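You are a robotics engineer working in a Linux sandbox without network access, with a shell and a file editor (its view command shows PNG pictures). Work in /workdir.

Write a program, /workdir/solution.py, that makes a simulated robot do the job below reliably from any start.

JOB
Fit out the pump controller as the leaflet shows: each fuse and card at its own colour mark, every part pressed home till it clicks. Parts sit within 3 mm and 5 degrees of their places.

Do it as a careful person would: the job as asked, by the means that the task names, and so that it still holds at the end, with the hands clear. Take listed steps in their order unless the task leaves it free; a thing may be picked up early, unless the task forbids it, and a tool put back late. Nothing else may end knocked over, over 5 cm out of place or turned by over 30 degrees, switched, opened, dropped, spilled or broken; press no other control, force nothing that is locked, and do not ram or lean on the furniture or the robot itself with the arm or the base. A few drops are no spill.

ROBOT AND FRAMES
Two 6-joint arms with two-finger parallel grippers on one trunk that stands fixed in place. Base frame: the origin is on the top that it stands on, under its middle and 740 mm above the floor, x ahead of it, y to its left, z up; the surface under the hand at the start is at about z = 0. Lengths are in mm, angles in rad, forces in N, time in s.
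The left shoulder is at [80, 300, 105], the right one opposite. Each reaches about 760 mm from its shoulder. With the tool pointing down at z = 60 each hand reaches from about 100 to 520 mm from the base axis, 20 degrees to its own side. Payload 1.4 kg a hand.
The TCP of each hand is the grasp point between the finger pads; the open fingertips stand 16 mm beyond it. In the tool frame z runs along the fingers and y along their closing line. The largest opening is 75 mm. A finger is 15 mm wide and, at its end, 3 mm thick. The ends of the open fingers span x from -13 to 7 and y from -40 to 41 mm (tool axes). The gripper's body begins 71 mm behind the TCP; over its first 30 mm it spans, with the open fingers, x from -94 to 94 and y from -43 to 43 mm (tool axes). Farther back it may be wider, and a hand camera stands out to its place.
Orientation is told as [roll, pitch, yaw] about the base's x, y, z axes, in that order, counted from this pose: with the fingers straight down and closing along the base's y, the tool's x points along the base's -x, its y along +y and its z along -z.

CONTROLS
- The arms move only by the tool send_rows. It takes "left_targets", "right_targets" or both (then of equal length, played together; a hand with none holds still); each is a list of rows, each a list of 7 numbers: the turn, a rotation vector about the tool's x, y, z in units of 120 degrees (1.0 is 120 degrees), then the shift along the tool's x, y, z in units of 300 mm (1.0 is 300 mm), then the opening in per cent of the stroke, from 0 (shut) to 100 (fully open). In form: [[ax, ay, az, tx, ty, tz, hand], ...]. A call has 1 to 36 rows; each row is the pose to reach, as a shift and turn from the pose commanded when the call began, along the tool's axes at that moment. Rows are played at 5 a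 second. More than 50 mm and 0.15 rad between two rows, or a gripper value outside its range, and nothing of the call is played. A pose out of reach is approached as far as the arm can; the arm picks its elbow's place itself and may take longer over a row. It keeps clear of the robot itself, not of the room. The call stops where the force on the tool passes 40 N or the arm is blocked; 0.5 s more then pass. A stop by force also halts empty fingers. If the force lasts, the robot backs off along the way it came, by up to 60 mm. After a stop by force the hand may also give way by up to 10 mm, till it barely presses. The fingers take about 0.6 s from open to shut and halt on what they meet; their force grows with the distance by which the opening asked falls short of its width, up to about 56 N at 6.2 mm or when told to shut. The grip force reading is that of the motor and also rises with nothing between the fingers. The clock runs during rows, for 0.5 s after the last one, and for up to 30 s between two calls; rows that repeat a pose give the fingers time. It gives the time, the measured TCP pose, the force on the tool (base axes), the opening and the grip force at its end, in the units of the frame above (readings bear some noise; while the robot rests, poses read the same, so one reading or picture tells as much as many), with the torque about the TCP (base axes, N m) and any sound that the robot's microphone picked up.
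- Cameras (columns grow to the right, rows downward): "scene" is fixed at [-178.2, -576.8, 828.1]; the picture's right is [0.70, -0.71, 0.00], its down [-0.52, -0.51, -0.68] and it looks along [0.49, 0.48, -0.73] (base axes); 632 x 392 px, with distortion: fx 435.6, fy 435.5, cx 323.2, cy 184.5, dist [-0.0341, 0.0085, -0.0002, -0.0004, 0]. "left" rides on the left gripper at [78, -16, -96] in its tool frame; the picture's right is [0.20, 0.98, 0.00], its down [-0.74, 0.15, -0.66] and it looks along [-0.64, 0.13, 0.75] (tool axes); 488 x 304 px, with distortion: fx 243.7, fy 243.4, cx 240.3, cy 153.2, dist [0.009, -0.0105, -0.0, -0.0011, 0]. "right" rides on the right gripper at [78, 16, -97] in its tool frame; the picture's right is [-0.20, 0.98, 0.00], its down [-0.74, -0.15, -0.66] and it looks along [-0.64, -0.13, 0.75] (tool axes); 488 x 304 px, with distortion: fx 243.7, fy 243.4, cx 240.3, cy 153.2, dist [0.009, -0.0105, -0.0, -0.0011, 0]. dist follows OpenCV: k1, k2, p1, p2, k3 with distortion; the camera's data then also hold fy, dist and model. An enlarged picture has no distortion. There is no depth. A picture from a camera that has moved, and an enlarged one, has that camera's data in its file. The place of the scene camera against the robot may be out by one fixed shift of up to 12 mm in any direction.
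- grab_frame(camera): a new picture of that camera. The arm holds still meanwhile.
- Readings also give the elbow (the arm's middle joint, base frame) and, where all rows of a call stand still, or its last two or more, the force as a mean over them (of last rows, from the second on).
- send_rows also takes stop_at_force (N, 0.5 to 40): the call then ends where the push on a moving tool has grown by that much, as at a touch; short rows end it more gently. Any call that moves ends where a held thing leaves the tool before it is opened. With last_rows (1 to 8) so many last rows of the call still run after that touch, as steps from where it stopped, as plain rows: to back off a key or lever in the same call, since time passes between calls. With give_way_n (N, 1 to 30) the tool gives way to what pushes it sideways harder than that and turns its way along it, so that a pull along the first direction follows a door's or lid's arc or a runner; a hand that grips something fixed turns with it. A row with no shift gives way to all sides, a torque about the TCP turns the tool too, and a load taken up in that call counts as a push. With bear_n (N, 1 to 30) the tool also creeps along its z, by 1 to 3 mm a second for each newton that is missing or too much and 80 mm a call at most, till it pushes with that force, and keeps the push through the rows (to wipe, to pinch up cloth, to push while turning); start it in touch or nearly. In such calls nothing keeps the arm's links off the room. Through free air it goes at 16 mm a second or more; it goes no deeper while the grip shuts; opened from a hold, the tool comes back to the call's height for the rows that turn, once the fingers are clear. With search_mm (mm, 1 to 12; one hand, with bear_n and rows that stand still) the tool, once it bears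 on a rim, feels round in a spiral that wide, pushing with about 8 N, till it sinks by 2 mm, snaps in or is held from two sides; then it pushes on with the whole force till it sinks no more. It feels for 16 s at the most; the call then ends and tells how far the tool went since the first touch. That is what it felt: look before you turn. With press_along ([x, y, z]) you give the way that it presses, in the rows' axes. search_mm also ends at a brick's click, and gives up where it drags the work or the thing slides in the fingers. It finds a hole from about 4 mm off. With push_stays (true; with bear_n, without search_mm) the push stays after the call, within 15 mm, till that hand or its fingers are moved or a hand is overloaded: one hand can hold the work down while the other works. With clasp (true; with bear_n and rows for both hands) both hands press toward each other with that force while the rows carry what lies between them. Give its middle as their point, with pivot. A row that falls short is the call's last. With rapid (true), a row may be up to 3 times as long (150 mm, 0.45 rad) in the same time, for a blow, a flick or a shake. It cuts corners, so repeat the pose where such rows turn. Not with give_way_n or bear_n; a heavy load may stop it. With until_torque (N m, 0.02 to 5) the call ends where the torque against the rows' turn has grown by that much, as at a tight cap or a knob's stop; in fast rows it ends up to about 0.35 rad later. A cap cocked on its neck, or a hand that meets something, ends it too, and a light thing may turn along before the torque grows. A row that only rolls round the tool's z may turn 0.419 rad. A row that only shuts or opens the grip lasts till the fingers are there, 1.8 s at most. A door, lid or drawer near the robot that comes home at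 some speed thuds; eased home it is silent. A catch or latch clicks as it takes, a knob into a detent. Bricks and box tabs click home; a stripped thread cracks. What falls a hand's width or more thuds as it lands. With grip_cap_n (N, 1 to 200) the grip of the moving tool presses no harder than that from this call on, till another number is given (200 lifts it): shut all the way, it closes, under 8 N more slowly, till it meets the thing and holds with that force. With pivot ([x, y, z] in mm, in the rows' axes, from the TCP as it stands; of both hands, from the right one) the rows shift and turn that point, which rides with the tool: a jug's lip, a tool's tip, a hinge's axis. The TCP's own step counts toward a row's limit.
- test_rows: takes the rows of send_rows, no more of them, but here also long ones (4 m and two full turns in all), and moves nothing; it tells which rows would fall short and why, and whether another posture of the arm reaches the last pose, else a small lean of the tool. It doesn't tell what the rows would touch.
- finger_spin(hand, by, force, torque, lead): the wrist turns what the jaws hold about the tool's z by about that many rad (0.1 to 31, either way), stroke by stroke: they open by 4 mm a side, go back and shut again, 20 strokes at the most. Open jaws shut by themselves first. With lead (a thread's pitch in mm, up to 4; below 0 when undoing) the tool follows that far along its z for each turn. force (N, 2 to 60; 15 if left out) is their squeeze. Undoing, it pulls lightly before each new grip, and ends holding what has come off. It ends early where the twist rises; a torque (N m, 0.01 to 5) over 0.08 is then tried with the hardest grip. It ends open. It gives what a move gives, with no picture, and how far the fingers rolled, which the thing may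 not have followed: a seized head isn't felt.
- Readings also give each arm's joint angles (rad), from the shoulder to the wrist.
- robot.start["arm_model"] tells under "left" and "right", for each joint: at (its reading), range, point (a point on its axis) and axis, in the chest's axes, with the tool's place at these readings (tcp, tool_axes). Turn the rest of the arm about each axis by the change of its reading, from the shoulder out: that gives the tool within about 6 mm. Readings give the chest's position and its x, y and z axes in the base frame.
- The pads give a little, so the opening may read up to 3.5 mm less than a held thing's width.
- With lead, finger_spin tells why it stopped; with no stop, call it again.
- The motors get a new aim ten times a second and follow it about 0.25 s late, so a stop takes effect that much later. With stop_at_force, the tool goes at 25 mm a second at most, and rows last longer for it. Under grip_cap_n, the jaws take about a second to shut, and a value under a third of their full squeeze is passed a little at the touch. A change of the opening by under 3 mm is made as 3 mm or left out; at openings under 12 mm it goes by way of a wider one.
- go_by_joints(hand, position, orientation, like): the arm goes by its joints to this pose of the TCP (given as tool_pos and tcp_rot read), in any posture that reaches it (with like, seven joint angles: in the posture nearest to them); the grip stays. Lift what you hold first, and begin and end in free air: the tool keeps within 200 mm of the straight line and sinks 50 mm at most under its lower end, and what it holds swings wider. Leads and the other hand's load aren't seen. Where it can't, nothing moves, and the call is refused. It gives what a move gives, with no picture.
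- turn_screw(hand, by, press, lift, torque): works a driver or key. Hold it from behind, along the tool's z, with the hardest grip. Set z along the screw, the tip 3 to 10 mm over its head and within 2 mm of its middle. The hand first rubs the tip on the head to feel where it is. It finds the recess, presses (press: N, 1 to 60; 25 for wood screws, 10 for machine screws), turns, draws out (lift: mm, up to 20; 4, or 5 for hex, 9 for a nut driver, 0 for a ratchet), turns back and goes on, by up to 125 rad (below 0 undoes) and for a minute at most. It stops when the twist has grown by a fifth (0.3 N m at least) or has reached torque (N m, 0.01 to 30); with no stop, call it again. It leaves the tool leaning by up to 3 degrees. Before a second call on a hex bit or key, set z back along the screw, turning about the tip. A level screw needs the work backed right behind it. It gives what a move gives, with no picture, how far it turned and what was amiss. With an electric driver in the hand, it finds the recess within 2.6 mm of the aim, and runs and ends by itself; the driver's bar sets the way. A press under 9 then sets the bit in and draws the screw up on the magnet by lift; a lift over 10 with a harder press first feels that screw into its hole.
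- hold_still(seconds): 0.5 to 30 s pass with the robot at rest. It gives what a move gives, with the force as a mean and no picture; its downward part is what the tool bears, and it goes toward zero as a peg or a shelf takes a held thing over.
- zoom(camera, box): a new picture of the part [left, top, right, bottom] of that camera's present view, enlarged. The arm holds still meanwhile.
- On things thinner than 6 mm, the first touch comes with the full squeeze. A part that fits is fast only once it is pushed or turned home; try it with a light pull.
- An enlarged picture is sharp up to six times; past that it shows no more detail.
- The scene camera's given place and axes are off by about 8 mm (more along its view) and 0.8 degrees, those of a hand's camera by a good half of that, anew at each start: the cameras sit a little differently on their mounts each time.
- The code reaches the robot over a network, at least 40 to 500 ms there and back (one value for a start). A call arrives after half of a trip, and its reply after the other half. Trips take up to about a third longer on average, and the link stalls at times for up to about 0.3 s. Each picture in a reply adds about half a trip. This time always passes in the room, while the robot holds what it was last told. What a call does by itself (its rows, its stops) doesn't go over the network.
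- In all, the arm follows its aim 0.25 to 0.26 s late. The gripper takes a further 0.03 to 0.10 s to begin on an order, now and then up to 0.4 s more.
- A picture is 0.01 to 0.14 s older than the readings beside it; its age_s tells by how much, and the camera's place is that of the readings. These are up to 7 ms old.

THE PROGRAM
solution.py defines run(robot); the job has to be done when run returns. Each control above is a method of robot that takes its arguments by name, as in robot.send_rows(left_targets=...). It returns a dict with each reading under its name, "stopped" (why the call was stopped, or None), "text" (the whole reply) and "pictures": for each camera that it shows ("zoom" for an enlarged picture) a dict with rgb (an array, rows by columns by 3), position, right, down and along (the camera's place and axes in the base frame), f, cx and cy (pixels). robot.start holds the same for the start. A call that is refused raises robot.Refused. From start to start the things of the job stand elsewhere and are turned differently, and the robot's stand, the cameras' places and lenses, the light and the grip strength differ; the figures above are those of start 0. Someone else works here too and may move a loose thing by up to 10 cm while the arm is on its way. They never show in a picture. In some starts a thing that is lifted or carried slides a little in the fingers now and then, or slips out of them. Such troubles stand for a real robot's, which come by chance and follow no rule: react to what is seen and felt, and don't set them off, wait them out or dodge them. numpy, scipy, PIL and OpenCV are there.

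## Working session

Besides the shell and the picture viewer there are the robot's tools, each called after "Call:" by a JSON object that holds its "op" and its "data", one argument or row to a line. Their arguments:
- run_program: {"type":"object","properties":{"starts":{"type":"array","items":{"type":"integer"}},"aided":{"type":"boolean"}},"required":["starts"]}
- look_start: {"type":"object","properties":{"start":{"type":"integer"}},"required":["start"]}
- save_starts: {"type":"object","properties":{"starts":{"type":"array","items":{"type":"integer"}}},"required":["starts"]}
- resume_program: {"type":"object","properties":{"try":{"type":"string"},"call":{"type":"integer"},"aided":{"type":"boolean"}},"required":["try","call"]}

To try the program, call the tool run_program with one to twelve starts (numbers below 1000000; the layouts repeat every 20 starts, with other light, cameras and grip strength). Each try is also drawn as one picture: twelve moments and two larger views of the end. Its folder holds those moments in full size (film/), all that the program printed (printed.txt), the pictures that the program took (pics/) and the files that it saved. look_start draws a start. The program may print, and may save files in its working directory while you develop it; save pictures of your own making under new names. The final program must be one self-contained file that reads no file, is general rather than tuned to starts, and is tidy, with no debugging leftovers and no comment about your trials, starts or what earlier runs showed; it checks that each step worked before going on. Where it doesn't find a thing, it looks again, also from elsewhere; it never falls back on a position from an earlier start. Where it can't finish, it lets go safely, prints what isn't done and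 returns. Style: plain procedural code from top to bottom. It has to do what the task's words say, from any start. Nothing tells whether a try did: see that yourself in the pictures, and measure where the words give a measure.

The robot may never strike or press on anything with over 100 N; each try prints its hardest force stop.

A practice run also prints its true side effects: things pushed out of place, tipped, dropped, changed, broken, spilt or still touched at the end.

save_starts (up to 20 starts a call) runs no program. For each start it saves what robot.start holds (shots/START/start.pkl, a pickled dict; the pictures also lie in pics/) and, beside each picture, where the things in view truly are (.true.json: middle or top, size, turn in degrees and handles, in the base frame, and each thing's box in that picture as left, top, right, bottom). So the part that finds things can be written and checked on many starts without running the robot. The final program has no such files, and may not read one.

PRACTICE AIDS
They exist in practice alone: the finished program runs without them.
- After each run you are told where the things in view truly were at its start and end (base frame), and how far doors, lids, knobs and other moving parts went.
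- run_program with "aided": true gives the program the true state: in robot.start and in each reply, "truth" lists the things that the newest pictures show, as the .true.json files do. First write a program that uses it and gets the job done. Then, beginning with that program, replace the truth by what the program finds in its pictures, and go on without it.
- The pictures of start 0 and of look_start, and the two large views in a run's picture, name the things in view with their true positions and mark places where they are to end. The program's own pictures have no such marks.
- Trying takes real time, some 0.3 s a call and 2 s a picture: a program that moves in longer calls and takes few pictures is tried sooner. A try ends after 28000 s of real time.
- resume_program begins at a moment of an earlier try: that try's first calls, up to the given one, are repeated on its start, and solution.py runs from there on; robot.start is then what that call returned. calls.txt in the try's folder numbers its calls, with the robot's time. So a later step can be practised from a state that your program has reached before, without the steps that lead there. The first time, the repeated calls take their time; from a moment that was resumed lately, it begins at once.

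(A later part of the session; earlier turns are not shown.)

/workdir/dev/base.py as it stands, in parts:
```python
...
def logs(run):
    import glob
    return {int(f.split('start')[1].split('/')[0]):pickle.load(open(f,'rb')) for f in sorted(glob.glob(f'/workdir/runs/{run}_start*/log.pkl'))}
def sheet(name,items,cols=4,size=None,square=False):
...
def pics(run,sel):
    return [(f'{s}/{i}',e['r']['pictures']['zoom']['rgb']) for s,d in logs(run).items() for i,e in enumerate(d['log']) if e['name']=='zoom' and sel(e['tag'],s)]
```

```bash
cd /workdir; cat src/c_vision.py src/e_find.py dev/parts0.py dev/vis.py
```

```text
# ---------------------------------------------------------------- drawing the models into a view

CORNERS = np.array(list(itertools.product((0, 1), repeat=3)))
EDGES = np.array([(a, b) for a in range(8) for b in range(a) if np.abs(CORNERS[a] - CORNERS[b]).sum() == 1])


def solid(rows):
    lo = np.array([row[1] for row in rows], float)
    hi = np.array([row[2] for row in rows], float)
    corners = lo[:, None] + CORNERS * (hi - lo)[:, None]
    hard = (hi - lo).min(1) > 0.2
    ends = corners[:, EDGES].reshape(-1, 2, 3)
    owner = np.repeat(np.arange(len(rows)), 12)
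    thin = (hi - lo).argmin(1)[owner]
    keep = hard[owner] | (np.tile(CORNERS[EDGES].min(1), (len(rows), 1))[np.arange(len(owner)), thin] == 1)
    return dict(lo=lo, hi=hi, corners=corners, hard=hard, ends=ends[keep], owner=owner[keep],
                colour=np.array([list(COLOURS).index(row[0]) for row in rows]),
                middle=(lo.min(0) + hi.max(0)) / 2, size=hi.max(0) - lo.min(0))


def project(view, points):
    """Pixels of points that are given in the camera's frame."""
    return points[..., :2] * (view["f"] / np.maximum(points[..., 2:], 1.0)) + view["c"]


def cast(view, scene, pixels):
    """What each pixel's ray meets first. A scene is a list of (model, pose in the camera's frame)."""
    n = len(pixels)
    rays = np.c_[(pixels - view["c"]) / view["f"], np.ones(n)]
    hit = dict(depth=np.full(n, 1e5), thing=np.full(n, -1), box=np.zeros(n, int), colour=np.full(n, TABLE),
               normal=np.zeros((n, 3)), face=np.zeros(n, int))
    if n == 0:
        return hit
    first, last = pixels.min(0), pixels.max(0)
    for index, (model, T) in enumerate(scene):
        corners = apply(T, model["corners"])
        flat = project(view, corners)
        low, high = flat.min(1), flat.max(1)
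        behind = corners[..., 2].min(1) < 1
        low[behind], high[behind] = -1e5, 1e5
        boxes = np.flatnonzero((corners[..., 2].max(1) > 1) & (low <= last).all(1) & (high >= first).all(1))
        if len(boxes) == 0:
            continue
        u, v = pixels[:, :1], pixels[:, 1:]
        ray, box = np.nonzero((u >= low[boxes, 0]) & (u <= high[boxes, 0]) & (v >= low[boxes, 1]) & (v <= high[boxes, 1]))
        box = boxes[box]
        origin = -T[:3, :3].T @ T[:3, 3]
        slope = (1 / (rays @ T[:3, :3] + 1e-12))[ray]
        a, b = (model["lo"] - origin)[box] * slope, (model["hi"] - origin)[box] * slope
        enter, leave = np.minimum(a, b), np.maximum(a, b)
        depth = np.maximum(np.maximum(enter[:, 0], enter[:, 1]), enter[:, 2])
        out = np.minimum(np.minimum(leave[:, 0], leave[:, 1]), leave[:, 2])
        good = np.flatnonzero((depth < out) & (depth > 0) & (depth < hit["depth"][ray]))
        good = good[np.argsort(-depth[good])]
        r, axis = ray[good], enter[good].argmax(1)
        sign = -np.sign(slope[good, axis])
        hit["depth"][r], hit["thing"][r], hit["box"][r] = depth[good], index, box[good]
        hit["colour"][r], hit["face"][r] = model["colour"][box[good]], 2 * axis + (sign > 0)
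        hit["normal"][r] = T[:3, :3].T[axis] * sign[:, None]
    return hit


def shaded(view, hit):
    """The colour that a ray's surface is expected to have."""
    up = np.where(hit["thing"] < 0, 1.0, hit["normal"] @ view["up"])
    return ALBEDO[hit["colour"]] * (0.62 + 0.38 * np.maximum(up, -0.3))[:, None]


def outline(view, scene, index, spacing):
    """Points on the visible edges of one thing, with the colours that are expected on either side."""
    model, T = scene[index]
    ends = apply(T, model["ends"])
    a, b = ends[:, 0], ends[:, 1]
    height, width = view["rgb"].shape[:2]
    t0, t1 = np.zeros(len(a)), np.ones(len(a))
    for side in ((view["f"], 0, view["c"][0] - 3), (-view["f"], 0, width - 4 - view["c"][0]),
                 (0, view["f"], view["c"][1] - 3), (0, -view["f"], height - 4 - view["c"][1])):
        da, db = a @ side, b @ side
        cut = da / (da - db + 1e-9)
        t0 = np.where(da < 0, np.maximum(t0, np.where(db < 0, 2, cut)), t0)
        t1 = np.where(db < 0, np.minimum(t1, cut), t1)
    a, b = a + (b - a) * t0[:, None], a + (b - a) * t1[:, None]
    run = project(view, b) - project(view, a)
    length = np.where(t1 > t0, np.linalg.norm(run, axis=1), 0)
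    count = np.where(length > 3, np.maximum(length // spacing, 1), 0).astype(int)
    edge = np.repeat(np.arange(len(a)), count)
    part = (np.arange(len(edge)) - (np.cumsum(count) - count)[edge] + 0.5) / count[edge]
    part = part * a[edge, 2] / (part * a[edge, 2] + (1 - part) * b[edge, 2])
    points = a[edge] + (b - a)[edge] * part[:, None]
    pixels, across = project(view, points), unit(run)[edge][:, ::-1] * (1, -1)
    hit = cast(view, scene, np.r_[pixels - across * 1.2, pixels + across * 1.2])
    n = len(edge)
    own = ((hit["thing"] == index) & (hit["box"] == np.tile(model["owner"][edge], 2))).reshape(2, n)
    offset = (hit["depth"].reshape(2, n) - points[:, 2]) / (points[:, 2] / view["f"])
    colour, normal = hit["colour"].reshape(2, n), hit["normal"].reshape(2, n, 3)
    crease = (normal[0] * normal[1]).sum(1) < 0.9
    keep = (own & (np.abs(offset) < 6)).any(0) & (offset > -6).all(0) & ((colour[0] != colour[1]) | crease)
    keep &= (colour != HIDDEN).all(0)
    expected = shaded(view, hit).reshape(2, n, 3)
    return dict(points=apply(inverse(T), points[keep]), pixels=pixels[keep], across=across[keep],
                before=expected[0, keep], after=expected[1, keep], edge=edge[keep])


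def sample(image, pixels):
    flat = pixels.reshape(len(pixels), -1, 2).astype(np.float32)
    return cv2.remap(image, flat, None, cv2.INTER_LINEAR, borderMode=cv2.BORDER_REPLICATE).reshape(*pixels.shape[:-1], -1)


def match_edges(view, line, reach):
    """For each outline point: how far across it the picture shows the edge, and how clearly."""
    steps = np.arange(-reach - 2, reach + 3)
    along = line["across"][:, ::-1] * (1, -1)
    grid = (line["pixels"][:, None, None] + steps[:, None, None] * line["across"][:, None, None]
            + np.array([-1.5, 0, 1.5])[:, None] * along[:, None, None])
    profile = sample(view["image"], grid).mean(2)
    change = (profile[:, 2:] - profile[:, :-2]) / (profile[:, 2:] + profile[:, :-2] + 0.5).mean(2, keepdims=True) ** 0.5
    size = np.linalg.norm(change, axis=2)
    expected = line["after"] - line["before"]
    sure = np.clip(np.linalg.norm(expected, axis=1) / 0.3 - 0.4, 0, 1)[:, None]
    agree = (unit(change) * unit(expected)[:, None]).sum(2)
    peak = (size[:, 1:-1] >= size[:, :-2]) & (size[:, 1:-1] > size[:, 2:])
    clear = (size / (size + 0.06) * (1 - sure * np.clip(0.8 - agree, 0, 1)))[:, 1:-1] * peak
    best = (clear * np.exp(-0.5 * (steps[2:-2] / (0.5 + reach)) ** 2)).argmax(1)
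    rows = np.arange(len(best))
    left, mid, right = size[rows, best], size[rows, best + 1], size[rows, best + 2]
    fine = np.clip(0.5 * (right - left) / np.maximum(2 * mid - left - right, 1e-6), -0.5, 0.5)
    return steps[2:-2][best] + fine, clear[rows, best]


def edge_rows(view, T, line, pivot):
    """How the outline's points move across it as the thing turns about a pivot and shifts, in its own axes."""
    points = apply(T, line["points"])
    pull = np.c_[line["across"], -(line["across"] * points[:, :2]).sum(1) / points[:, 2]] * (view["f"] / points[:, 2:])
    pull = pull @ T[:3, :3]
    return np.c_[np.cross(line["points"] - pivot, pull), pull]


def nudge(T, step, pivot):
    return T @ shift(step[3:]) @ about(pivot, step[:3])


def robust_step(rows, offsets, weights, reach, prior, drift):
    """The step that best explains the matched edges, weighed against a prior information matrix."""
    step = np.zeros(6)
    for scale in (reach, reach / 2 + 0.2, reach / 3 + 0.3, reach / 4 + 0.3):
        w = weights / (1 + ((offsets - rows @ step) / scale) ** 2) ** 2
        info = rows.T @ (rows * w[:, None]) / (0.5 + reach / 4) ** 2
        step = np.linalg.solve(info + prior, rows.T @ (w * offsets) / (0.5 + reach / 4) ** 2 - prior @ drift)
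    return step, info


def fit_edges(shots, model, T, prior, reaches, pivot, anchor=None, spacing=7):
    """Refine a thing's pose. A shot is (view, camera pose, the other things in the camera's frame)."""
    anchor = T if anchor is None else anchor
    support, info, count = 0.0, np.zeros((6, 6)), 0
    for reach in reaches:
        rows, offsets, weights = [], [], []
        for view, camera, others in shots:
            local = inverse(camera) @ T
            line = outline(view, [(model, local)] + others, 0, spacing)
            if len(line["pixels"]):
                offset, clear = match_edges(view, line, reach)
                rows.append(edge_rows(view, local, line, pivot))
                offsets.append(offset)
                weights.append(clear ** 2)
        if not rows:
            return dict(T=T, support=0.0, info=np.zeros((6, 6)), count=0)
        rows, offsets, weights = np.concatenate(rows), np.concatenate(offsets), np.concatenate(weights)
        moved = inverse(anchor) @ T
        step, info = robust_step(rows, offsets, weights, reach, prior, np.r_[turn_vector(moved), apply(moved, pivot) - pivot])
        T = nudge(T, step, pivot)
        support, count = np.mean(np.sqrt(weights) * np.exp(-0.5 * ((offsets - rows @ step) / 1.2) ** 2)), len(offsets)
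    return dict(T=T, support=support, info=info, count=count)


def pixel_grid(view, step):
    height, width = view["rgb"].shape[:2]
    rows, columns = np.mgrid[step / 2:height:step, step / 2:width:step]
    return np.c_[columns.ravel(), rows.ravel()]


def tones(colours):
    """Two measures of hue and one of brightness, each in units of its usual scatter."""
    return np.log(colours + 0.04) @ np.array([[7, 0, -7], [-3.5, 7, -3.5], [0.7, 0.7, 0.7]], np.float32).T


def best_turn(view, scene, spread):
    """The turn of the camera, by up to spread degrees, that lays the scene's colours best on the picture."""
    pixels = pixel_grid(view, 13)
    hit = cast(view, scene, pixels)
    keep = hit["colour"] != HIDDEN
    rays, expected = np.c_[(pixels - view["c"]) / view["f"], np.ones(len(pixels))][keep], tones(shaded(view, hit))[keep]
    image = tones(cv2.GaussianBlur(view["image"], (0, 0), 2.0))
    size, best = np.array(image.shape[1::-1]), np.zeros(3)
    for span, count in ((spread, int(spread / 1.5) * 2 + 1), (1.0, 5)):
        turns = best + DEG * np.array(list(itertools.product(np.linspace(-span, span, count), repeat=3)))
        flat = project(view, rays @ Rotation.from_rotvec(turns).as_matrix().transpose(0, 2, 1) * 100)
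        inside = ((flat > 0) & (flat < size - 1)).all(2)
        miss = sample(image, flat) - expected
        miss -= np.median(miss[:, ::3], axis=1)[:, None]
        fit = np.exp(-0.5 * (miss ** 2).sum(2))
        best = turns[((fit * inside).sum(1) / (inside.sum(1) + 1)).argmax()]
    return pose(turn(-best))
# ---------------------------------------------------------------- finding a part's pose in a picture

CELLS, MARGIN, SPINS = 24, 7, 24
TEMPLATES = {}


def sphere(count):
    z = (np.arange(count) + 0.5) * 2 / count - 1
    angle = np.arange(count) * np.pi * (3 - 5 ** 0.5)
    return np.c_[np.sqrt(1 - z * z) * np.cos(angle), np.sqrt(1 - z * z) * np.sin(angle), z]


def facing(direction):
    """Axes whose z runs along a direction."""
    x = unit(np.cross(EY if abs(direction[1]) < 0.9 else EX, direction))
    return np.array([x, np.cross(direction, x), direction]).T


def likelihood(tone, colour):
    miss = (tone - TONE_MEAN[colour])[..., None, :] @ TONE_SCALE[colour]
    return TONE_HEIGHT[colour] * (1 + (miss[..., 0, :] ** 2).sum(-1) / 8) ** -5.5 + 2e-4


def pooled(image, factor):
    return cv2.resize(image, None, fx=1 / factor, fy=1 / factor, interpolation=cv2.INTER_AREA).reshape(
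        image.shape[0] // factor, image.shape[1] // factor, -1)


def templates(name):
    """A part's colours and edge directions on a coarse grid, as seen from all round."""
    model = MODELS[name]
    colours = list(dict.fromkeys(model["colour"]))
    kind = name.split()[-1]
    if kind not in TEMPLATES:
        cell, fine = np.linalg.norm(model["size"]) / (CELLS - 1), CELLS * 2
        view = dict(f=600 / cell, c=np.full(2, (fine - 1) / 2), rgb=np.zeros((fine, fine)), up=-EZ)
        pixels, turns, maps = pixel_grid(view, 1) - 0.5, [facing(d).T for d in sphere(220)], []
        for R in turns:
            scene = [(model, pose(R, 300 * EZ - R @ model["middle"]))]
            seen = cast(view, scene, pixels)["colour"].reshape(fine, fine, 1)
            line = outline(dict(view, f=view["f"] * 4, c=view["c"] * 4 + 1.5, rgb=np.zeros((fine * 4, fine * 4))), scene, 0, 3)
            edges = np.zeros((CELLS, CELLS, 4), np.float32)
            u, v = (line["pixels"] // 8).astype(int).T
            way = np.round(np.arctan2(line["across"][:, 1], line["across"][:, 0]) / (np.pi / 4)).astype(int) % 4
            np.add.at(edges, (v, u, way), 0.4)
            maps.append(np.dstack([pooled((seen == colours).astype(np.float32), 2), np.minimum(edges, 1)]).ravel())
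        TEMPLATES[kind] = cell, np.array(turns), np.array(maps, np.float16)
    return colours, *TEMPLATES[kind]


def evidence(view, colours):
    """For each pixel of the halved picture: how much better these colours fit than what is known to be there."""
    maps = [np.log(likelihood(view["tone"], colour) / view["known"]) * view["open"] for colour in colours]
    return np.clip(np.stack(maps, -1), -3, 3).astype(np.float32)


def rough_poses(view, name, place, count):
    """The poses near a place at which a part's templates fit best; half of them lie flat on a face."""
    colours, cell, turns, maps = templates(name)
    model, camera = MODELS[name], view["camera"]
    centre = apply(inverse(camera), place)
    distance, side = np.linalg.norm(centre), CELLS + 2 * MARGIN
    K = np.array([[view["f"], 0, view["c"][0]], [0, view["f"], view["c"][1]], [0, 0, 1]])
    step = cell / 3 / distance
    patch = np.array([[step, 0, -step * (side * 3 - 1) / 2], [0, step, -step * (side * 3 - 1) / 2], [0, 0, 1]])
    blur = max(0.3, 0.4 * step * view["f"])
    image = cv2.GaussianBlur(np.sqrt(view["image"] + 0.02), (0, 0), blur)
    votes = [cv2.GaussianBlur(layer, (0, 0), blur / 2) for layer in cv2.split(evidence(view, colours))]
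    halve = np.array([[0.5, 0, -0.25], [0, 0.5, -0.25], [0, 0, 1]])
    maps, scores, shifts, frames = maps.astype(np.float32), [], [], []
    for spin in np.arange(SPINS) * 2 * np.pi / SPINS:
        axes = facing(centre / distance) @ turn(spin * EZ)

        def warped(layer, to_layer, border):
            return cv2.warpPerspective(layer, to_layer @ axes @ patch, (side * 3, side * 3),
                                       flags=cv2.WARP_INVERSE_MAP | cv2.INTER_LINEAR, borderMode=border)

        small = warped(image, K, cv2.BORDER_REPLICATE)
        gx, gy = cv2.Sobel(small, -1, 1, 0) / 8, cv2.Sobel(small, -1, 0, 1) / 8
        along, skew, total = (gx * gx - gy * gy).sum(2), (2 * gx * gy).sum(2), (gx * gx + gy * gy).sum(2)
        edges = np.maximum(np.dstack([along, skew, -along, -skew]), 0) / (total + 0.02 ** 2)[..., None]
        edges = 2.5 * (pooled(cv2.dilate(edges, np.ones((3, 3))), 3) - 0.25)
        edges *= pooled(warped(view["open"], halve @ K, cv2.BORDER_CONSTANT), 3)
        features = np.dstack([pooled(warped(layer, halve @ K, cv2.BORDER_CONSTANT), 3) for layer in votes] + [edges])
        windows = np.lib.stride_tricks.sliding_window_view(features, (CELLS, CELLS, features.shape[2]))
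        score = maps @ windows.reshape((2 * MARGIN + 1) ** 2, -1).T
        scores.append(score.max(1))
        shifts.append(score.argmax(1))
        frames.append(camera[:3, :3] @ axes)
    scores, shifts = np.ravel(scores), np.ravel(shifts)
    rotations = (np.array(frames)[:, None] @ turns).reshape(-1, 3, 3)
    flat = np.abs(rotations[:, 2]).max(1) > np.cos(13 * DEG)
    chosen, found = [], []
    for n in range(count):
        free = np.ones(len(scores), bool) if n % 2 else flat.copy()
        for R in chosen:
            for twin in model["twins"]:
                free &= np.einsum("nij,ij->n", rotations, R @ twin[:3, :3]) < 1 + 2 * np.cos(25 * DEG)
        best = np.where(free, scores, -1e9).argmax()
        row, column = divmod(shifts[best], 2 * MARGIN + 1)
        ray = frames[best // len(turns)] @ ((column - MARGIN) * cell, (row - MARGIN) * cell, distance)
        chosen.append(rotations[best])
        found.append((scores[best] * cell ** 2, pose(rotations[best], camera[:3, 3] + ray - rotations[best] @ model["middle"])))
    return found
def side_paint(colour,x,y0,y1,z0,z1): return [(colour,(min(x,x+np.sign(x)*.03),y0,z0),(max(x,x+np.sign(x)*.03),y1,z1))]
PP={
'fuse':dict(bx=4.4,by=18,bz=10,hx=5.2,hy=19.1,hz=12.3,lx=.8,ly=5.2,lz=6.7,lc=4.6),
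'plug':dict(tx=6.4,ty=18.8,tz=8,x0=-9,x1=5,by=20.3,bz=15,sx=-1,sw=3.4,wz=6.5,ww=3.4,sp=5.0),
'relay':dict(ox=0,b=26,bz=2.5,c=25.4,cz=26,lt=.8,lw=6.3,lz=11,la=8.4,lb=8.4,lc=-7,sx=-9.3,sw=2.2,sl=16),
'card':dict(t=1.6,py=63,pz=27,hx=12,hy=64,hz=36,lz=8,l1=30,l2=13,c1=8.5,c2=-17,hc=0),
'converter':dict(bx=25,by=32,bz=12,pw=1,pz=8,lx=22,ly=29,sw=3.5),
'wireless':dict(x0=-15,x1=19,by=25,bz=1.6,c0=-14.5,c1=5,cy=16,cz=8,pw=.8,pz=8),
'processor':dict(bx=34,y0=-28,y1=28,bz=1.6,kx=22,ky=40,kz=10,lx=15,ly=16,pw=.8,pz=8,ux=8,u0=22,u1=29,uz=5,kh=3.65),
'cooler':dict(bx=22,by=38,bz=2,ft=1.2,fz=15,pw=3,pz=6)}
def part_rows(kind,p,own='red'):
    if kind=='fuse': return block(own,0,0,p['bx'],p['by'],0,p['bz'])+block(own,0,0,p['hx'],p['hy'],p['bz'],p['hz'])+sum([block('steel',0,s*p['lc'],p['lx'],p['ly'],-p['lz'],0) for s in(-1,1)],[])
    if kind=='plug':
        R=block('green',0,0,p['tx'],p['ty'],-p['tz'],0)+block('green',(p['x0']+p['x1'])/2,0,p['x1']-p['x0'],p['by'],0,p['bz'])
        for i in range(4):
            y=(i-1.5)*p['sp']; R+=paint('pit',p['sx'],y,p['sw'],p['sw'],p['bz'])+side_paint('pit',p['x0'],y-p['ww']/2,y+p['ww']/2,p['wz']-p['ww']/2,p['wz']+p['ww']/2)
        return R
    if kind=='relay':
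        R=block('grey',p['ox'],0,p['b'],p['b'],0,p['bz'])+block('black',p['ox'],0,p['c'],p['c'],p['bz'],p['cz'])+paint('orange',p['sx'],0,p['sw'],p['sl'],p['cz'])
        for x,y,a,b in((p['la'],0,'lt','lw'),(0,p['lb'],'lw','lt'),(0,-p['lb'],'lw','lt'),(p['lc'],0,'lw','lt')): R+=block('steel',x,y,p[a],p[b],-p['lz'],0)
        return R
    if kind=='card':
        R=block('card',0,0,p['t'],p['py'],0,p['pz'])+block(own,p['hc'],0,p['hx'],p['hy'],p['pz'],p['hz'])
        return R+block('gold',0,p['c1'],p['t'],p['l1'],-p['lz'],0)+block('gold',0,p['c2'],p['t'],p['l2'],-p['lz'],0)
    def pins(k): return sum([block('gold',x,y,p['pw'],p['pw'],-p['pz'],0) for x,y,_,_ in HOLES[k]],[])
    if kind=='converter':
        return block('grey',0,0,p['bx'],p['by'],0,p['bz'])+paint('white',0,-p['sw']/2,p['lx'],p['ly']-p['sw'],p['bz'])+paint('blue',0,(p['ly']-p['sw'])/2,p['lx'],p['sw'],p['bz'])+pins(kind)
    if kind=='wireless':
        c=((p['c0']+p['c1'])/2,0,p['c1']-p['c0'],p['cy'])
        return block('purple',(p['x0']+p['x1'])/2,0,p['x1']-p['x0'],p['by'],0,p['bz'])+block('purple',*c,p['bz'],p['cz'])+paint('steel',*c,p['cz'])+pins(kind)
    if kind=='processor':
        R=block('card',0,(p['y0']+p['y1'])/2,p['bx'],p['y1']-p['y0'],0,p['bz'])+block('black',0,0,p['kx'],p['ky'],p['bz'],p['kz'])+paint('steel',0,0,p['lx'],p['ly'],p['kz'])
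        return R+sum([paint('hole',0,y,p['kh'],p['kh'],p['kz']) for y in(-15.5,15.5)],[])+block('steel',0,(p['u0']+p['u1'])/2,p['ux'],p['u1']-p['u0'],p['bz'],p['uz'])+pins(kind)
    if kind=='cooler':
        return block('brass',0,0,p['bx'],p['by'],0,p['bz'])+sum([block('brass',0,(i-4)*(p['by']-p['ft'])/8,p['bx'],p['ft'],p['bz'],p['fz']) for i in range(9)],[])+sum([block('black',0,y,p['pw'],p['pw'],-p['pz'],0) for y in(-15.5,15.5)],[])
import sys; sys.path.insert(0,'/workdir/dev')
from base import logs,sheet,pickle,time,tool,joints
for f in ('src/a_geom.py','src/b_kit.py','src/c_vision.py'): exec(compile(open('/workdir/'+f).read(),f,'exec'))
np.set_printoptions(precision=2,suppress=True,linewidth=200)
YM={1:50,3:-50,7:-50,17:-50}
def mkview(p,ym,gain=None):
    C=pose(np.array([p['right'],p['down'],p['along']]).T,p['position']-[330,ym,0]); U,_,V=np.linalg.svd(C[:3,:3]); C[:3,:3]=U@V
    im=cv2.GaussianBlur(p['rgb'].astype(np.float32)/255,(0,0),0.7)
    return dict(rgb=p['rgb'],image=im,f=p['f'],c=np.array([p['cx'],p['cy']]),given=C,up=C[2,:3].copy())
def draw(view,scene,S=1,idx=(0,)):
    im=cv2.resize(view['rgb'],None,fx=S,fy=S,interpolation=cv2.INTER_CUBIC)
    for i in idx:
        for u,v in outline(view,scene,i,3/S+1)['pixels']: im[int((v+.5)*S),int((u+.5)*S)]=(255,255,0) if i==0 else (255,0,255)
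    return im
def render(view,scene,step=1):
    h,w=view['rgb'].shape[:2]; g=np.mgrid[0:h:step,0:w:step]; px=np.c_[g[1].ravel(),g[0].ravel()].astype(float)
    return np.concatenate([shaded(view,cast(view,scene,px[i:i+8000])) for i in range(0,len(px),8000)]).reshape(*g[0].shape,3).astype(np.float32)
KIT=solid(kit_rows())
```

```bash
cd /workdir; cat dev/base.py dev/bundle.py dev/kin1.py dev/fingfit.py dev/loc1.py solution.py; ls v | head -80; cat shots/0/pics/*scene.true.json | head -c 2500
```

```text
import numpy as np, cv2, time, pickle, os, sys
from scipy.spatial.transform import Rotation as Rot
DOWN=np.diag([-1.,1,-1])
def rv(v): return cv2.Rodrigues(np.asarray(v,float))[0]
def vr(R): return Rot.from_matrix(R).as_rotvec()
def pose(R=None,p=(0,0,0)):
    T=np.eye(4)
    if R is not None: T[:3,:3]=R
    T[:3,3]=p
    return T
def inv(T):
    return pose(T[:3,:3].T,-T[:3,:3].T@T[:3,3])
def rpy(r): return Rot.from_euler('xyz',r).as_matrix()@DOWN
def tool(r,h): return pose(rpy(r[h+'_tcp_rot']),r[h+'_tool_pos'])
J=[0,1,3,4,5,6]
def joints(r,h): return np.array(r[h+'_joint angles'])[J]
def arm_of(start,h):
    m=start['arm_model'][h]; c=np.array([0,0,105.])
    ax=np.array(m['axis'])[J]; ax/=np.linalg.norm(ax,axis=1)[:,None]
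    U,_,V=np.linalg.svd(np.array(m['tool_axes']).T)
    return dict(at=np.array(m['at'])[J],pt=np.array(m['point'])[J]+c,ax=ax,rng=np.array(m['range'])[J],T=pose(U@V,np.array(m['tcp'])+c))
def fk(a,q,jac=False):
    T=np.eye(4); A=[];P=[]
    for i in range(6):
        A.append(T[:3,:3]@a['ax'][i]);P.append(T[:3,:3]@a['pt'][i]+T[:3,3])
        R=rv(a['ax'][i]*(q[i]-a['at'][i]))
        T=T@pose(R,a['pt'][i]-R@a['pt'][i])
    T=T@a['T']
    if jac:
        A=np.array(A);P=np.array(P)
        return T,np.vstack([np.cross(A,T[:3,3]-P).T,A.T])
    return T
def ik(a,T,q0):
    q=np.array(q0,float)
    for it in range(60):
        F,Jm=fk(a,q,True)
        e=np.r_[T[:3,3]-F[:3,3],200*vr(T[:3,:3]@F[:3,:3].T)]
        if np.abs(e).max()<1e-3: break
        Jm[3:]*=200
        d=np.linalg.solve(Jm.T@Jm+4*np.eye(6),Jm.T@e)
        q+=d*min(1,0.3/np.abs(d).max())
    ok=np.abs(e).max()<0.1 and np.all(q>a['rng'][:,0]+.01) and np.all(q<a['rng'][:,1]-.01)
    return q,ok
def look(p,yaw=0,pitch=0,roll=0):
    return pose(rv([0,0,np.radians(yaw)])@rv([0,-np.radians(pitch),0])@rv([np.radians(roll),0,0])@DOWN,p)
class Bot:
    def __init__(s,robot):
        s.r=robot; s.last=robot.start; s.log=[]
        s.arm={h:arm_of(robot.start,h) for h in('left','right')} if 'arm_model' in robot.start else pickle.load(open('/workdir/dev/arms.pkl','rb'))
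        s.cmd={h:tool(robot.start,h) for h in s.arm}; s.open={h:100 for h in s.arm}
        s.q={h:joints(robot.start,h) for h in s.arm}
    def call(s,name,tag='',**k):
        t=time.time()
        r=getattr(s.r,name)(**k)
        if 'time_s' in r: s.last=r
        s.log.append(dict(name=name,tag=tag,args=k,r=r,state={a:b for a,b in s.last.items() if a not in('pictures','text','truth','arm_model')},cmd={h:c.copy() for h,c in s.cmd.items()},wall=time.time()-t))
        return r
    def sync(s,h,T):
        s.cmd[h]=T.copy()
        r=s.call('go_by_joints',hand=h,position=list(T[:3,3]),orientation=list(Rot.from_matrix(T[:3,:3]@DOWN).as_euler('xyz')))
        if r['stopped']: print('STOP',r['stopped']); s.cmd[h]=tool(r,h)
        s.q[h]=ik(s.arm[h],s.cmd[h],joints(r,h))[0]
        return r
    def rows(s,h,Ts,opening=None,tag='',**k):
        if opening is not None: s.open[h]=opening
        for i in range(0,len(Ts),36):
            C=inv(s.cmd[h]); rows=[]
            for T in Ts[i:i+36]:
                D=C@T; rows.append([*map(float,vr(D[:3,:3])/np.radians(120)),*map(float,D[:3,3]/300),float(s.open[h])])
            s.cmd[h]=T.copy()
            r=s.call('send_rows',tag,**{h+'_targets':rows},**k)
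            if r['stopped']: print('STOP',r['stopped']); s.cmd[h]=tool(r,h); break
        s.q[h]=ik(s.arm[h],s.cmd[h],s.q[h])[0]
        return r
    def line(s,h,T,step=40,**k):
        C=s.cmd[h]; D=inv(C)@T; w=vr(D[:3,:3])
        n=int(max(np.linalg.norm(D[:3,3])/step,np.linalg.norm(w)/0.13))+1
        return s.rows(h,[C@pose(rv(w*u),D[:3,3]*u) for u in np.arange(1,n+1)/n],**k)
    def go(s,h,T,**k):
        q1,ok=ik(s.arm[h],T,s.q[h])
        if not ok: print('unreachable',h,T[:3,3],q1.round(2)); return None
        q0=s.q[h]; n=1
        while True:
            Ts=[fk(s.arm[h],q0+(q1-q0)*u) for u in np.arange(n+1)/n]
            Ds=[inv(a)@b for a,b in zip(Ts,Ts[1:])]
            if max(np.linalg.norm(D[:3,3]) for D in Ds)<42 and max(np.linalg.norm(vr(D[:3,:3])) for D in Ds)<0.13: break
            n+=1
        return s.rows(h,Ts[1:],**k)
    def zoom(s,cam,box,tag=''):
        return s.call('zoom',tag,camera=cam,box=[float(b) for b in box])['pictures']['zoom']
    def zoom_at(s,cam,P,span,tag=''):
        if cam=='scene': p=s.r.start['pictures']['scene']; c=pose(np.array([p['right'],p['down'],p['along']]).T,p['position']); W,H=632,392
        else:
            p=s.r.start['pictures'][cam]; c=tool(s.last,cam)@inv(tool(s.r.start,cam))@pose(np.array([p['right'],p['down'],p['along']]).T,p['position']); W,H=488,304
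        x=inv(c)@np.r_[P,1]; u=p['cx']+p['f']*x[0]/x[2]; v=p['cy']+p['f']*x[1]/x[2]
        w=np.clip(span*p['f']/x[2],W/6,W); hh=w*H/W
        u=np.clip(u,w/2,W-w/2); v=np.clip(v,hh/2,H-hh/2)
        return s.zoom(cam,[u-w/2,v-hh/2,u+w/2,v+hh/2],tag)
    def save(s,name='log.pkl'):
        pickle.dump(dict(start=s.r.start,log=s.log),open(name,'wb'))
def logs(run):
    import glob
    return {int(f.split('start')[1].split('/')[0]):pickle.load(open(f,'rb')) for f in sorted(glob.glob(f'/workdir/runs/{run}_start*/log.pkl'))}
def sheet(name,items,cols=4,size=None,square=False):
    ims=[]
    for lab,im in items:
        im=im[:,:,::-1].copy(); h,w=im.shape[:2]
        if square: im=im[:,(w-h)//2:(w+h)//2]
        im=cv2.resize(im,size or items[0][1].shape[1::-1],interpolation=cv2.INTER_AREA)
        cv2.putText(im,str(lab),(3,15),0,.5,(0,255,255),1); ims.append(im)
    while len(ims)%cols: ims.append(ims[0]*0)
    cv2.imwrite(name,np.vstack([np.hstack(ims[i:i+cols]) for i in range(0,len(ims),cols)]))
def pics(run,sel):
    return [(f'{s}/{i}',e['r']['pictures']['zoom']['rgb']) for s,d in logs(run).items() for i,e in enumerate(d['log']) if e['name']=='zoom' and sel(e['tag'],s)]
from vis import *
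def bundle(build,P,stations,fixed=(),reaches=(3,2,2,2),sig=1.0,spacing=6,verbose=True,P_prior=None):
    """station: dict(T=model pose in frame, shots=[(view,camera,others)], w=weight, prior=6x6)"""
    names=[k for k in P if k not in fixed]; n=len(names); Pp=dict(P_prior or P); P=dict(P)
    for reach in reaches:
        M=solid(build(P)); dE=np.stack([(solid(build({**P,k:P[k]+1e-3}))['ends']-M['ends']).mean(1)/1e-3 for k in names],-1)
        pre=[]
        for st in stations:
            A=[];B=[];o=[];w=[];own=[]
            for view,cam,others in st['shots']:
                loc=inverse(cam)@st['T']; line=outline(view,[(M,loc)]+others,0,spacing)
                if not len(line['pixels']): continue
                z=np.median(apply(loc,line['points'])[:,2]); r=int(round(reach*np.clip(view['f']/z/2.0,1,3)))
                off,cl=match_edges(view,line,r); rows=edge_rows(view,loc,line,M['middle']); k=reach/r
                cnt=np.bincount(line['edge'])[line['edge']]
                A.append(rows*k);B.append(np.einsum('ni,nij->nj',rows[:,3:],dE[line['edge']])*k);o.append(off*k);w.append(cl**2*st.get('w',1)/np.maximum(cnt/6,1))
            pre.append(tuple(map(np.concatenate,(A,B,o,w))) if A else None)
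        dp=np.zeros(n); steps=[np.zeros(6) for _ in stations]
        for scale in (reach,reach/2,reach/3,reach/4):
            H=np.eye(n)/sig**2; g=np.array([Pp[k]-P[k] for k in names])/sig**2; keep=[]
            for st,pr,stp in zip(stations,pre,steps):
                if pr is None: keep.append(None); continue
                A,B,o,w=pr; res=o-A@stp-B@dp; ww=w/(1+(res/scale)**2)**2/0.7**2; st['sup']=np.mean(np.exp(-.5*res**2)*np.sqrt(w/w.max()))
                Haa=A.T@(A*ww[:,None])+np.diag([100]*3+[.01]*3); Hab=A.T@(B*ww[:,None]); ga=A.T@(ww*o); iH=np.linalg.inv(Haa)
                H+=B.T@(B*ww[:,None])-Hab.T@iH@Hab; g+=B.T@(ww*o)-Hab.T@iH@ga; keep.append((iH,Hab,ga))
            dp=np.linalg.solve(H,g); steps=[np.zeros(6) if k is None else k[0]@(k[2]-k[1]@dp) for k in keep]
        for k,d in zip(names,dp): P[k]+=d
        for st,stp in zip(stations,steps): st['T']=nudge(st['T'],stp,M['middle'])
        if verbose: print('reach',reach,'max dp %.2f'%np.abs(dp).max(),names[np.abs(dp).argmax()],'sup %.3f'%np.mean([s.get('sup',0) for s in stations]))
    sd=np.sqrt(np.diag(np.linalg.inv(H)))
    if verbose: print(' '.join(f'{k}={P[k]:.2f}'+('?' if s>.3*sig else '') for k,s in zip(names,sd)))
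    return P
from vis import *
from base import fk,arm_of
from scipy.optimize import least_squares
D=pickle.load(open('loc1.pkl','rb')); L=logs('008'); YM[27]=-50
def axes(a,q):
    T=np.eye(4); A=[];P=[]
    for i in range(6):
        A.append(T[:3,:3]@a['ax'][i]);P.append(T[:3,:3]@a['pt'][i]+T[:3,3]); R=turn(a['ax'][i]*(q[i]-a['at'][i])); T=T@pose(R,a['pt'][i]-R@a['pt'][i])
    return np.array(A),np.array(P),T@a['T']
def torque(a,q):
    A,P,T=axes(a,q)
    com=[((P[1]+P[2])/2,1.0,2),((P[2]+P[3])/2,.8,3),(P[4],.4,4),(P[5],.35,5),(apply(T,np.array([-40,0,-85.])),.7,6)]
    return np.array([sum(np.cross(c-P[j],[0,0,-9.81e-3*m])@A[j] for c,m,n in com if j<n) for j in range(6)])
for s in L:
  for h in('left','right'):
    a=arm_of(L[s]['start'],h); d=[x for x in D if x['s']==s and x['h']==h and x['sup']>.45]
    log=L[s]['log']; W=shift(-330,-YM[s],0)
    for x in d:
        qs=[joints(e['state'],h) for e in log[:x['i']+1] if e['name']!='zoom']
        play=np.zeros(6)
        for q0,q1 in zip(qs,qs[1:]): play=np.clip(play+(q1-q0)/0.02,-1,1)
        x['play']=play; x['tau']=torque(a,x['q']); x['mount']=inverse(x['tool'])@x['given']; x['F']=fk(a,x['q'])
    def res(p,use):
        out=[]
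        for x in d:
            dq=p[:6]+p[18:24]*x['tau']*use[0]+p[24:30]*x['play']*use[1]+p[30:36]*np.tanh(x['tau']/.1)*use[2]+p[36:42]*(x['q']-a['at'])*use[3]
            T=pose(turn(p[6:9]),p[9:12])@x['tool']@inverse(x['F'])@fk(a,x['q']+dq)@x['mount']@pose(turn(p[12:15]),p[15:18])
            pt=apply(inverse(x['mount']),np.array([0,0,16.]))
            out.append(np.r_[turn_vector(T@inverse(x['C']))*100,apply(T,pt)-apply(x['C'],pt)])
        return np.array(out)
    sig=np.r_[[.06]*6,[.005]*3,5,5,2,[.01]*3,[4]*3,[.02]*6,[.01]*6,[.01]*6,[.02]*6]
    for use in((0,0,0,0),(1,0,0,0),(1,1,0,0),(1,1,1,0),(1,1,1,1)):
        r=least_squares(lambda p:np.r_[res(p,use).ravel()/.4,p/sig],np.zeros(42),x_scale=sig,max_nfev=6)
        e=res(r.x,use); print(s,h,use,len(d),'rms',np.sqrt((e**2).mean(0)))
    p=r.x; print('  off',p[:6]/DEG,'base',p[6:9]/DEG,p[9:12],'mount',p[12:15]/DEG,p[15:18]);print('  comp',p[18:24]/DEG,'play',p[24:30]/DEG,'gplay',p[30:36]/DEG,'scale%',p[36:42]*100)
print(np.array([x['tau'] for x in d[:5]]))
from vis import *
from scipy.optimize import least_squares
Z=np.array([16,14.5,8,0,-8,-16,-25,-34.]); X0=np.array([-4.5,-6,-12,-18.5,-25,-33,-42,-54.]); T0=np.array([1.8,2.7,3.6,4.8,6,9,13,17])
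def wire(X,Th,wedge,w,side,camy):
    segs=[]
    y=lambda z:side*(w/2+wedge[0]*max(0,-z)/34)
    outer=[(7-wedge[1]*(16-z)/50,side*(w/2+t),z) for z,t in zip(Z,Th)]
    segs+=[(a,b,side) for a,b in zip(outer[1:],outer[2:])]+[((7,side*(w/2+.3),16),(7,side*(w/2+Th[0]-.3),16),side)]
    if w>10 and side*(side*w/2-camy)>8:
        inner=[(5,y(16),16)]+[(x,y(z),z) for z,x in zip(Z,X)]
        segs+=[(b,a,side) for a,b in zip(inner,inner[1:])]
    P=[];D=[]
    for a,b,s in segs:
        a,b=np.array(a,float),np.array(b,float)
        for u in (.15,.38,.62,.85): P.append(a+(b-a)*u);D.append((b-a)*s)
    return np.array(P),np.array(D)
def line_of(v,T,sh,w,camy):
    P,D=map(np.concatenate,zip(*[wire(sh[:8],sh[8:16],sh[16:],w,s,camy) for s in(-1,1)]))
    px=project(v,apply(T,P)); run=unit(project(v,apply(T,P+unit(D)*.1))-px); ac=run[:,::-1]*(1,-1)
    return dict(points=P,pixels=px,across=ac,before=np.full((len(P),3),.15),after=np.full((len(P),3),.5))
G={}
for s,d in logs('008').items():
    for e in d['log']:
        if e['tag'].startswith('tips'):
            h=e['args']['camera']; v=mkview(e['r']['pictures']['zoom'],0); T=inverse(v['given'])@shift(-330,0,0)@tool(e['state'],h)
            G.setdefault((s,h),dict(T0=T,T=T,v=[],camy=inverse(T)[1,3]))['v'].append((v,e['state'][h+'_width']))
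sh=np.r_[X0,T0,1.,2.]; sh0=sh.copy()
for k,g in G.items():
    grid=np.array(list(itertools.product(np.arange(-14,14.1,1.4),repeat=3))); sc=0
    for v,w in g['v']:
        l=line_of(v,g['T0'],sh,w,g['camy']); lum=np.log(cv2.GaussianBlur(v['image'],(0,0),1.5).max(2)+.05)[...,None]
        px=project(v,apply(g['T0'],l['points'][None]+grid[:,None])); 
        sc=sc+np.clip(sample(lum,px+l['across']*4)-sample(lum,px-l['across']*4),-.5,.5).sum((1,2))
    g['T']=g['T0']@shift(grid[sc.argmax()]); print(k,grid[sc.argmax()],sc.max())
piv=np.array([0,0,16.])
for reach in(6,4,3,3,2,2):
    M=[]
    for g in G.values():
        for v,w in g['v']:
            l=line_of(v,g['T'],sh,w,g['camy']); o,c=match_edges(v,l,reach); c*=((l['pixels']>4)&(l['pixels']<(484,304))).all(1); M.append((g,v,w,l['pixels']+l['across']*o[:,None],l['across'],c))
    gs=list(G.values())
    def res(p):
        for i,g in enumerate(gs): g['N']=nudge(g['T'],p[18+6*i:24+6*i],piv)
        out=[((line_of(v,g['N'],p[:18],w,g['camy'])['pixels']-tp)*ac).sum(1)*c/.4 for g,v,w,tp,ac,c in M]
        return np.concatenate(out+[(p[:18]-sh0)/2]+[turn_vector(inverse(g['T0'])@g['N'])/(.4*DEG) for g in gs]+[sum(turn_vector(inverse(g['T0'])@g['N']) for g in gs)/(.1*DEG)]*30)
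    r=least_squares(res,np.r_[sh,np.zeros(6*len(gs))],loss='soft_l1',max_nfev=4,x_scale=np.r_[[1]*18,[.01,.01,.01,1,1,1]*len(gs)]); e=res(r.x); sh=r.x[:18]
    for g in gs: g['T']=g['N']
    print(reach,np.median(np.abs(e))*.4)
print(sh[:8],sh[8:16],sh[16:]); it=[]
for k,g in G.items():
    D=inverse(g['T0'])@g['T']; print(k,turn_vector(D)/DEG,apply(D,piv)-piv,inverse(g['T'])[:3,3])
    v,w=g['v'][0 if k[1]=='left' else 2]; im=cv2.resize(v['rgb'][:,100:420],None,fx=2,fy=2,interpolation=cv2.INTER_CUBIC)
    for u in line_of(v,g['T'],sh,w,g['camy'])['pixels']: cv2.circle(im,tuple(((u-(100,0)+.5)*2).astype(int)),1,(255,255,0))
    it.append((k,im))
sheet('../v/a.png',it,3); pickle.dump({k:inverse(g['T']) for k,g in G.items()},open('mounts.pkl','wb'))
from vis import *
FINGER=np.array([(16,-5,2.5),(8,-12,3.6),(0,-18.5,5.2),(-8,-25,7.2),(-16,-33,9.8),(-25,-42,14),(-34,-54,17.5),(-41,-68,19.7),(-47,-94,21),(-64,-94,23)])
def hand_model(w,m):
    R=[('hidden',(-94-m,-43-m,-81),(7+m,43+m,-59+m))]
    for (z1,_,_),(z0,x,t) in zip(FINGER,FINGER[1:]):
        R+=[('hidden',(x-m,w/2-m,z0),(7+m,w/2+t+m,z1+m)),('hidden',(x-m,-w/2-t-m,z0),(7+m,-w/2+m,z1+m))]
    return solid(R)
YM[27]=-50; out=[]
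if __name__=='__main__':
 for s,d in logs('008').items():
    for i,e in enumerate(d['log']):
        if e['tag']!='full': continue
        p=e['r']['pictures']['zoom']; v=mkview(p,YM[s]); h=e['args']['camera']; t=time.time()
        Tt=shift(-330,-YM[s],0)@tool(e['state'],h); G=[(hand_model(75,2),inverse(v['given'])@Tt)]
        C=v['given']@best_turn(v,[(KIT,inverse(v['given']))]+G,7.5)
        piv=C[:3,3].copy()
        f=fit_edges([(v,np.eye(4),G)],KIT,inverse(C),np.diag([1/(3*DEG)**2]*3+[1/8**2]*3),(10,8,6,4,3,2,2),piv)
        C=inverse(f['T']); D=inverse(v['given'])@C
        sd=np.sqrt(np.diag(np.linalg.inv(f['info']+1e-6*np.eye(6))))
        if i%7==0 or f['support']<.4: print(s,i,h,'%.2f'%(time.time()-t),'sup %.2f'%f['support'],f['count'],turn_vector(D)/DEG,C[:3,3]-v['given'][:3,3])
        out.append(dict(s=s,i=i,h=h,C=C,given=v['given'],sup=f['support'],n=f['count'],q=joints(e['state'],h),tool=Tt,info=f['info'],piv=piv,state=e['state']))
 pickle.dump(out,open('/workdir/dev/loc1.pkl','wb'))
import sys; sys.path.insert(0,'/workdir/dev')
from base import *
def run(robot):
    b=Bot(robot); rng=np.random.default_rng(1); ym=-50
    cam=robot.start['pictures']['scene']['position']
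    for h,p in (('left',[250,250,150]),('right',[250,-330,150])): b.sync(h,b.cmd[h]); b.go(h,look(p))
    P=np.array([400,-170,230.]); d=(cam-P)/np.linalg.norm(cam-P)
    def fr(y=None,x=None):
        z=np.array([1,.35,0.]); z-=d*(z@d); z/=np.linalg.norm(z)
        yy=y if y is not None else np.cross(z,x)
        return pose(np.array([np.cross(yy,z),yy,z]).T,P+z*50)
    for tag,T in (('y+',fr(y=d)),('x+',fr(x=d)),('x-',fr(x=-d)),('y-',fr(y=-d))):
        if b.go('right',T,opening=100) is None: continue
        for o in (100,0):
            b.rows('right',[T]*4,opening=o)
            b.zoom_at('scene',(T@[-20,0,-60,1])[:3],400,f'g {tag} {o} wide'); b.zoom_at('scene',(T@[-20,0,-25,1])[:3],60,f'g {tag} {o} tip')
    b.go('right',look([250,-330,150]),opening=100)
    for h,lo,hi in (('right',-360,-60),('left',20,230)):
        n=0; s=1 if h=='left' else -1
        while n<26:
            p=np.array([rng.uniform(230,480),rng.uniform(lo,hi),rng.uniform(85,140)])
            az=np.degrees(np.arctan2(p[1]-300*s,p[0]-60))
            T=look(p,az+rng.uniform(-100,100),rng.uniform(-25,25),rng.uniform(-8,8))
            q,ok=ik(b.arm[h],T,b.q[h])
            aim=T[:3,3]+T[:3,:3]@[-60,0,70]
            if not ok or not(230<aim[0]<450 and -380<aim[1]<290): continue
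            if min(fk(b.arm[h],b.q[h]+(q-b.q[h])*u)[2,3] for u in np.linspace(0,1,9))<80: continue
            b.go(h,T); b.zoom(h,[0,0,488,304],'full'); n+=1
            if n%4==0:
                for k in range(2):
                    b.line(h,pose(rv(rng.normal(0,.02,3)),[0,0,0])@pose(T[:3,:3])+np.c_[np.zeros((4,3)),np.r_[p+rng.normal(0,4,3),0]]); b.zoom(h,[0,0,488,304],'full')
        for o in (100,60,25,0):
            T=look([250,150*s-50,100]); b.go(h,T); b.rows(h,[T]*4,opening=o); b.zoom(h,[120,60,370,216],f'tips {h} {o}')
        b.go(h,look([250,250 if s>0 else -330,150]),opening=100)
    b.save()
a.png
b.png
c.png
sc0.png
sc1.png
sc2.png
sc3.png
{"time_s": 0.0, "things": [{"name": "converter module", "centre": [414.0, 306.0, 18.0], "size": [32.0, 25.0, 20.0], "yaw": -90.0, "tilt": 0, "foot_top_z": [8.0, 28.0], "box": [251, 115, 264, 126]}, {"name": "wireless module", "centre": [191.0, 338.0, 8.0], "size": [25.0, 34.0, 16.0], "yaw": -109.0, "tilt": 0, "foot_top_z": [0.0, 16.0], "box": [181, 150, 195, 160]}, {"name": "processor module", "centre": [478.0, 197.0, 17.0], "size": [56.0, 34.0, 18.0], "yaw": 114.0, "tilt": 0, "foot_top_z": [8.0, 26.0], "box": [287, 122, 309, 135]}, {"name": "finned cooler", "centre": [264.0, 321.0, 19.0], "size": [38.0, 22.0, 21.0], "yaw": -26.0, "tilt": 0, "foot_top_z": [8.0, 29.0], "box": [205, 136, 220, 147]}, {"name": "red blade fuse", "centre": [302.0, -351.0, 11.0], "size": [19.0, 5.0, 19.0], "yaw": 149.0, "tilt": 90, "foot_top_z": [8.0, 13.0], "box": [408, 276, 419, 286]}, {"name": "yellow blade fuse", "centre": [328.0, -273.0, 11.0], "size": [19.0, 5.0, 19.0], "yaw": -149.0, "tilt": 90, "foot_top_z": [8.0, 13.0], "box": [388, 247, 397, 256]}, {"name": "blue blade fuse", "centre": [340.0, -499.0, 3.0], "size": [19.0, 5.0, 19.0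], "yaw": 14.0, "tilt": 90, "foot_top_z": [0.0, 5.0], "box": [478, 310, 490, 322]}, {"name": "green blade fuse", "centre": [231.0, -302.0, 11.0], "size": [19.0, 5.0, 19.0], "yaw": -62.0, "tilt": 90, "foot_top_z": [8.0, 13.0], "box": [369, 283, 379, 293]}, {"name": "terminal plug", "centre": [192.0, -439.0, 7.0], "size": [20.0, 14.0, 23.0], "yaw": -166.0, "tilt": 90, "foot_top_z": [0.0, 14.0], "box": [408, 336, 424, 352]}, {"name": "terminal plug", "centre": [232.0, -476.0, 7.0], "size": [20.0, 14.0, 23.0], "yaw": 9.0, "tilt": 90, "foot_top_z": [0.0, 14.0], "box": [437, 336, 453, 353]}, {"name": "terminal plug", "centre": [239.0, -390.0, 15.0], "size": [20.0, 14.0, 23.0], "yaw": 2.0, "tilt": 90, "foot_top_z": [8.0, 22.0], "box": [404, 303, 419, 319]}, {"name": "cube relay", "centre": [462.0, -44.0, 21.0], "size": [26.0, 26.0, 37.0], "yaw": -114.0, "tilt": 90, "foot_top_z": [8.0, 34.0], "box": [348, 163, 356, 171]}, {"name": "cube relay", "centre": [467.0, -291.0, 21.0], "size": [26.0, 26.0, 37.0], "yaw": 122.0, "tilt": 90, "foot_top_z": [8.0, 34.0], "box": [430, 223, 443, 229]}, {"name": "cube relay", "centre": [369.0, -270.0, 21.0], "size": [26.0, 26.0, 37.0], "yaw": -110.0, "tilt": 91, "foot_top_z": [8.0, 34.0], "box": [396, 230, 413, 249]}, {"name": "cube relay", "centre": [395.0, -408.0, 29.0], "size": [26.0, 26.0, 37.0], "yaw": -90.0, "til
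```

View /workdir/start0/pics/000_scene.png

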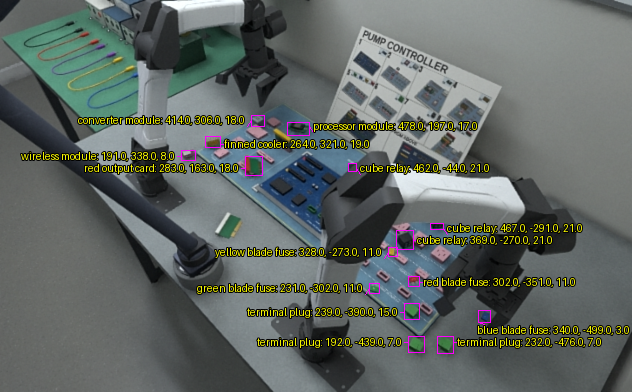

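```bash
cd /workdir/dev; python -c "
from base import *
import collections
for run in ('005','006','007','008'):
    for s,d in logs(run).items():
        print(run,s,collections.Counter((e['tag'].split(':')[0].split(' ')[0],e['args']['camera']) for e in d['log'] if e['name']=='zoom'))
it=pics('006',lambda t,s:t.startswith('near') and s in(1,7))+pics('007',lambda t,s:t.startswith('near') and s in(1,7))
print(len(it))
sheet('../v/a.png',it[:48],8,(200,200),True)
it=pics('008',lambda t,s:t=='full')
sheet('../v/b.png',it[::19][:12],3,(488,308))
"
```

```text
005 7 Counter({('full', 'right'): 11})
006 1 Counter({('part', 'scene'): 16, ('near', 'right'): 14, ('full', 'right'): 14, ('near', 'left'): 6, ('full', 'left'): 6, ('finger', 'left'): 4, ('fingerz', 'left'): 4, ('finger', 'right'): 4, ('fingerz', 'right'): 4})
006 17 Counter({('part', 'scene'): 16, ('near', 'right'): 14, ('full', 'right'): 14, ('finger', 'left'): 4, ('fingerz', 'left'): 4, ('finger', 'right'): 4, ('fingerz', 'right'): 4, ('near', 'left'): 4, ('full', 'left'): 4})
006 3 Counter({('part', 'scene'): 16, ('near', 'right'): 12, ('full', 'right'): 12, ('near', 'left'): 7, ('full', 'left'): 7, ('finger', 'left'): 4, ('fingerz', 'left'): 4, ('finger', 'right'): 4, ('fingerz', 'right'): 4})
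006 7 Counter({('part', 'scene'): 16, ('near', 'right'): 12, ('full', 'right'): 12, ('near', 'left'): 6, ('full', 'left'): 6, ('finger', 'left'): 4, ('fingerz', 'left'): 4, ('finger', 'right'): 4, ('fingerz', 'right'): 4})
007 1 Counter({('tile', 'scene'): 36, ('part', 'scene'): 16, ('near', 'left'): 9, ('full', 'left'): 9, ('grip', 'scene'): 5, ('gripz', 'scene'): 5})
007 17 Counter({('tile', 'scene'): 36, ('part', 'scene'): 16, ('grip', 'scene'): 5, ('gripz', 'scene'): 5, ('near', 'left'): 2, ('full', 'left'): 2})
007 3 Counter({('tile', 'scene'): 36, ('part', 'scene'): 16, ('near', 'left'): 8, ('full', 'left'): 8, ('grip', 'scene'): 5, ('gripz', 'scene'): 5})
007 7 Counter({('tile', 'scene'): 36, ('part', 'scene'): 16, ('grip', 'scene'): 5, ('gripz', 'scene'): 5, ('near', 'left'): 2, ('full', 'left'): 2})
008 17 Counter({('full', 'right'): 38, ('full', 'left'): 38, ('g', 'scene'): 4, ('tips', 'right'): 4, ('tips', 'left'): 4})
008 27 Counter({('full', 'right'): 38, ('full', 'left'): 38, ('g', 'scene'): 8, ('tips', 'right'): 4, ('tips', 'left'): 4})
008 7 Counter({('full', 'right'): 38, ('full', 'left'): 38, ('g', 'scene'): 8, ('tips', 'right'): 4, ('tips', 'left'): 4})
49
```

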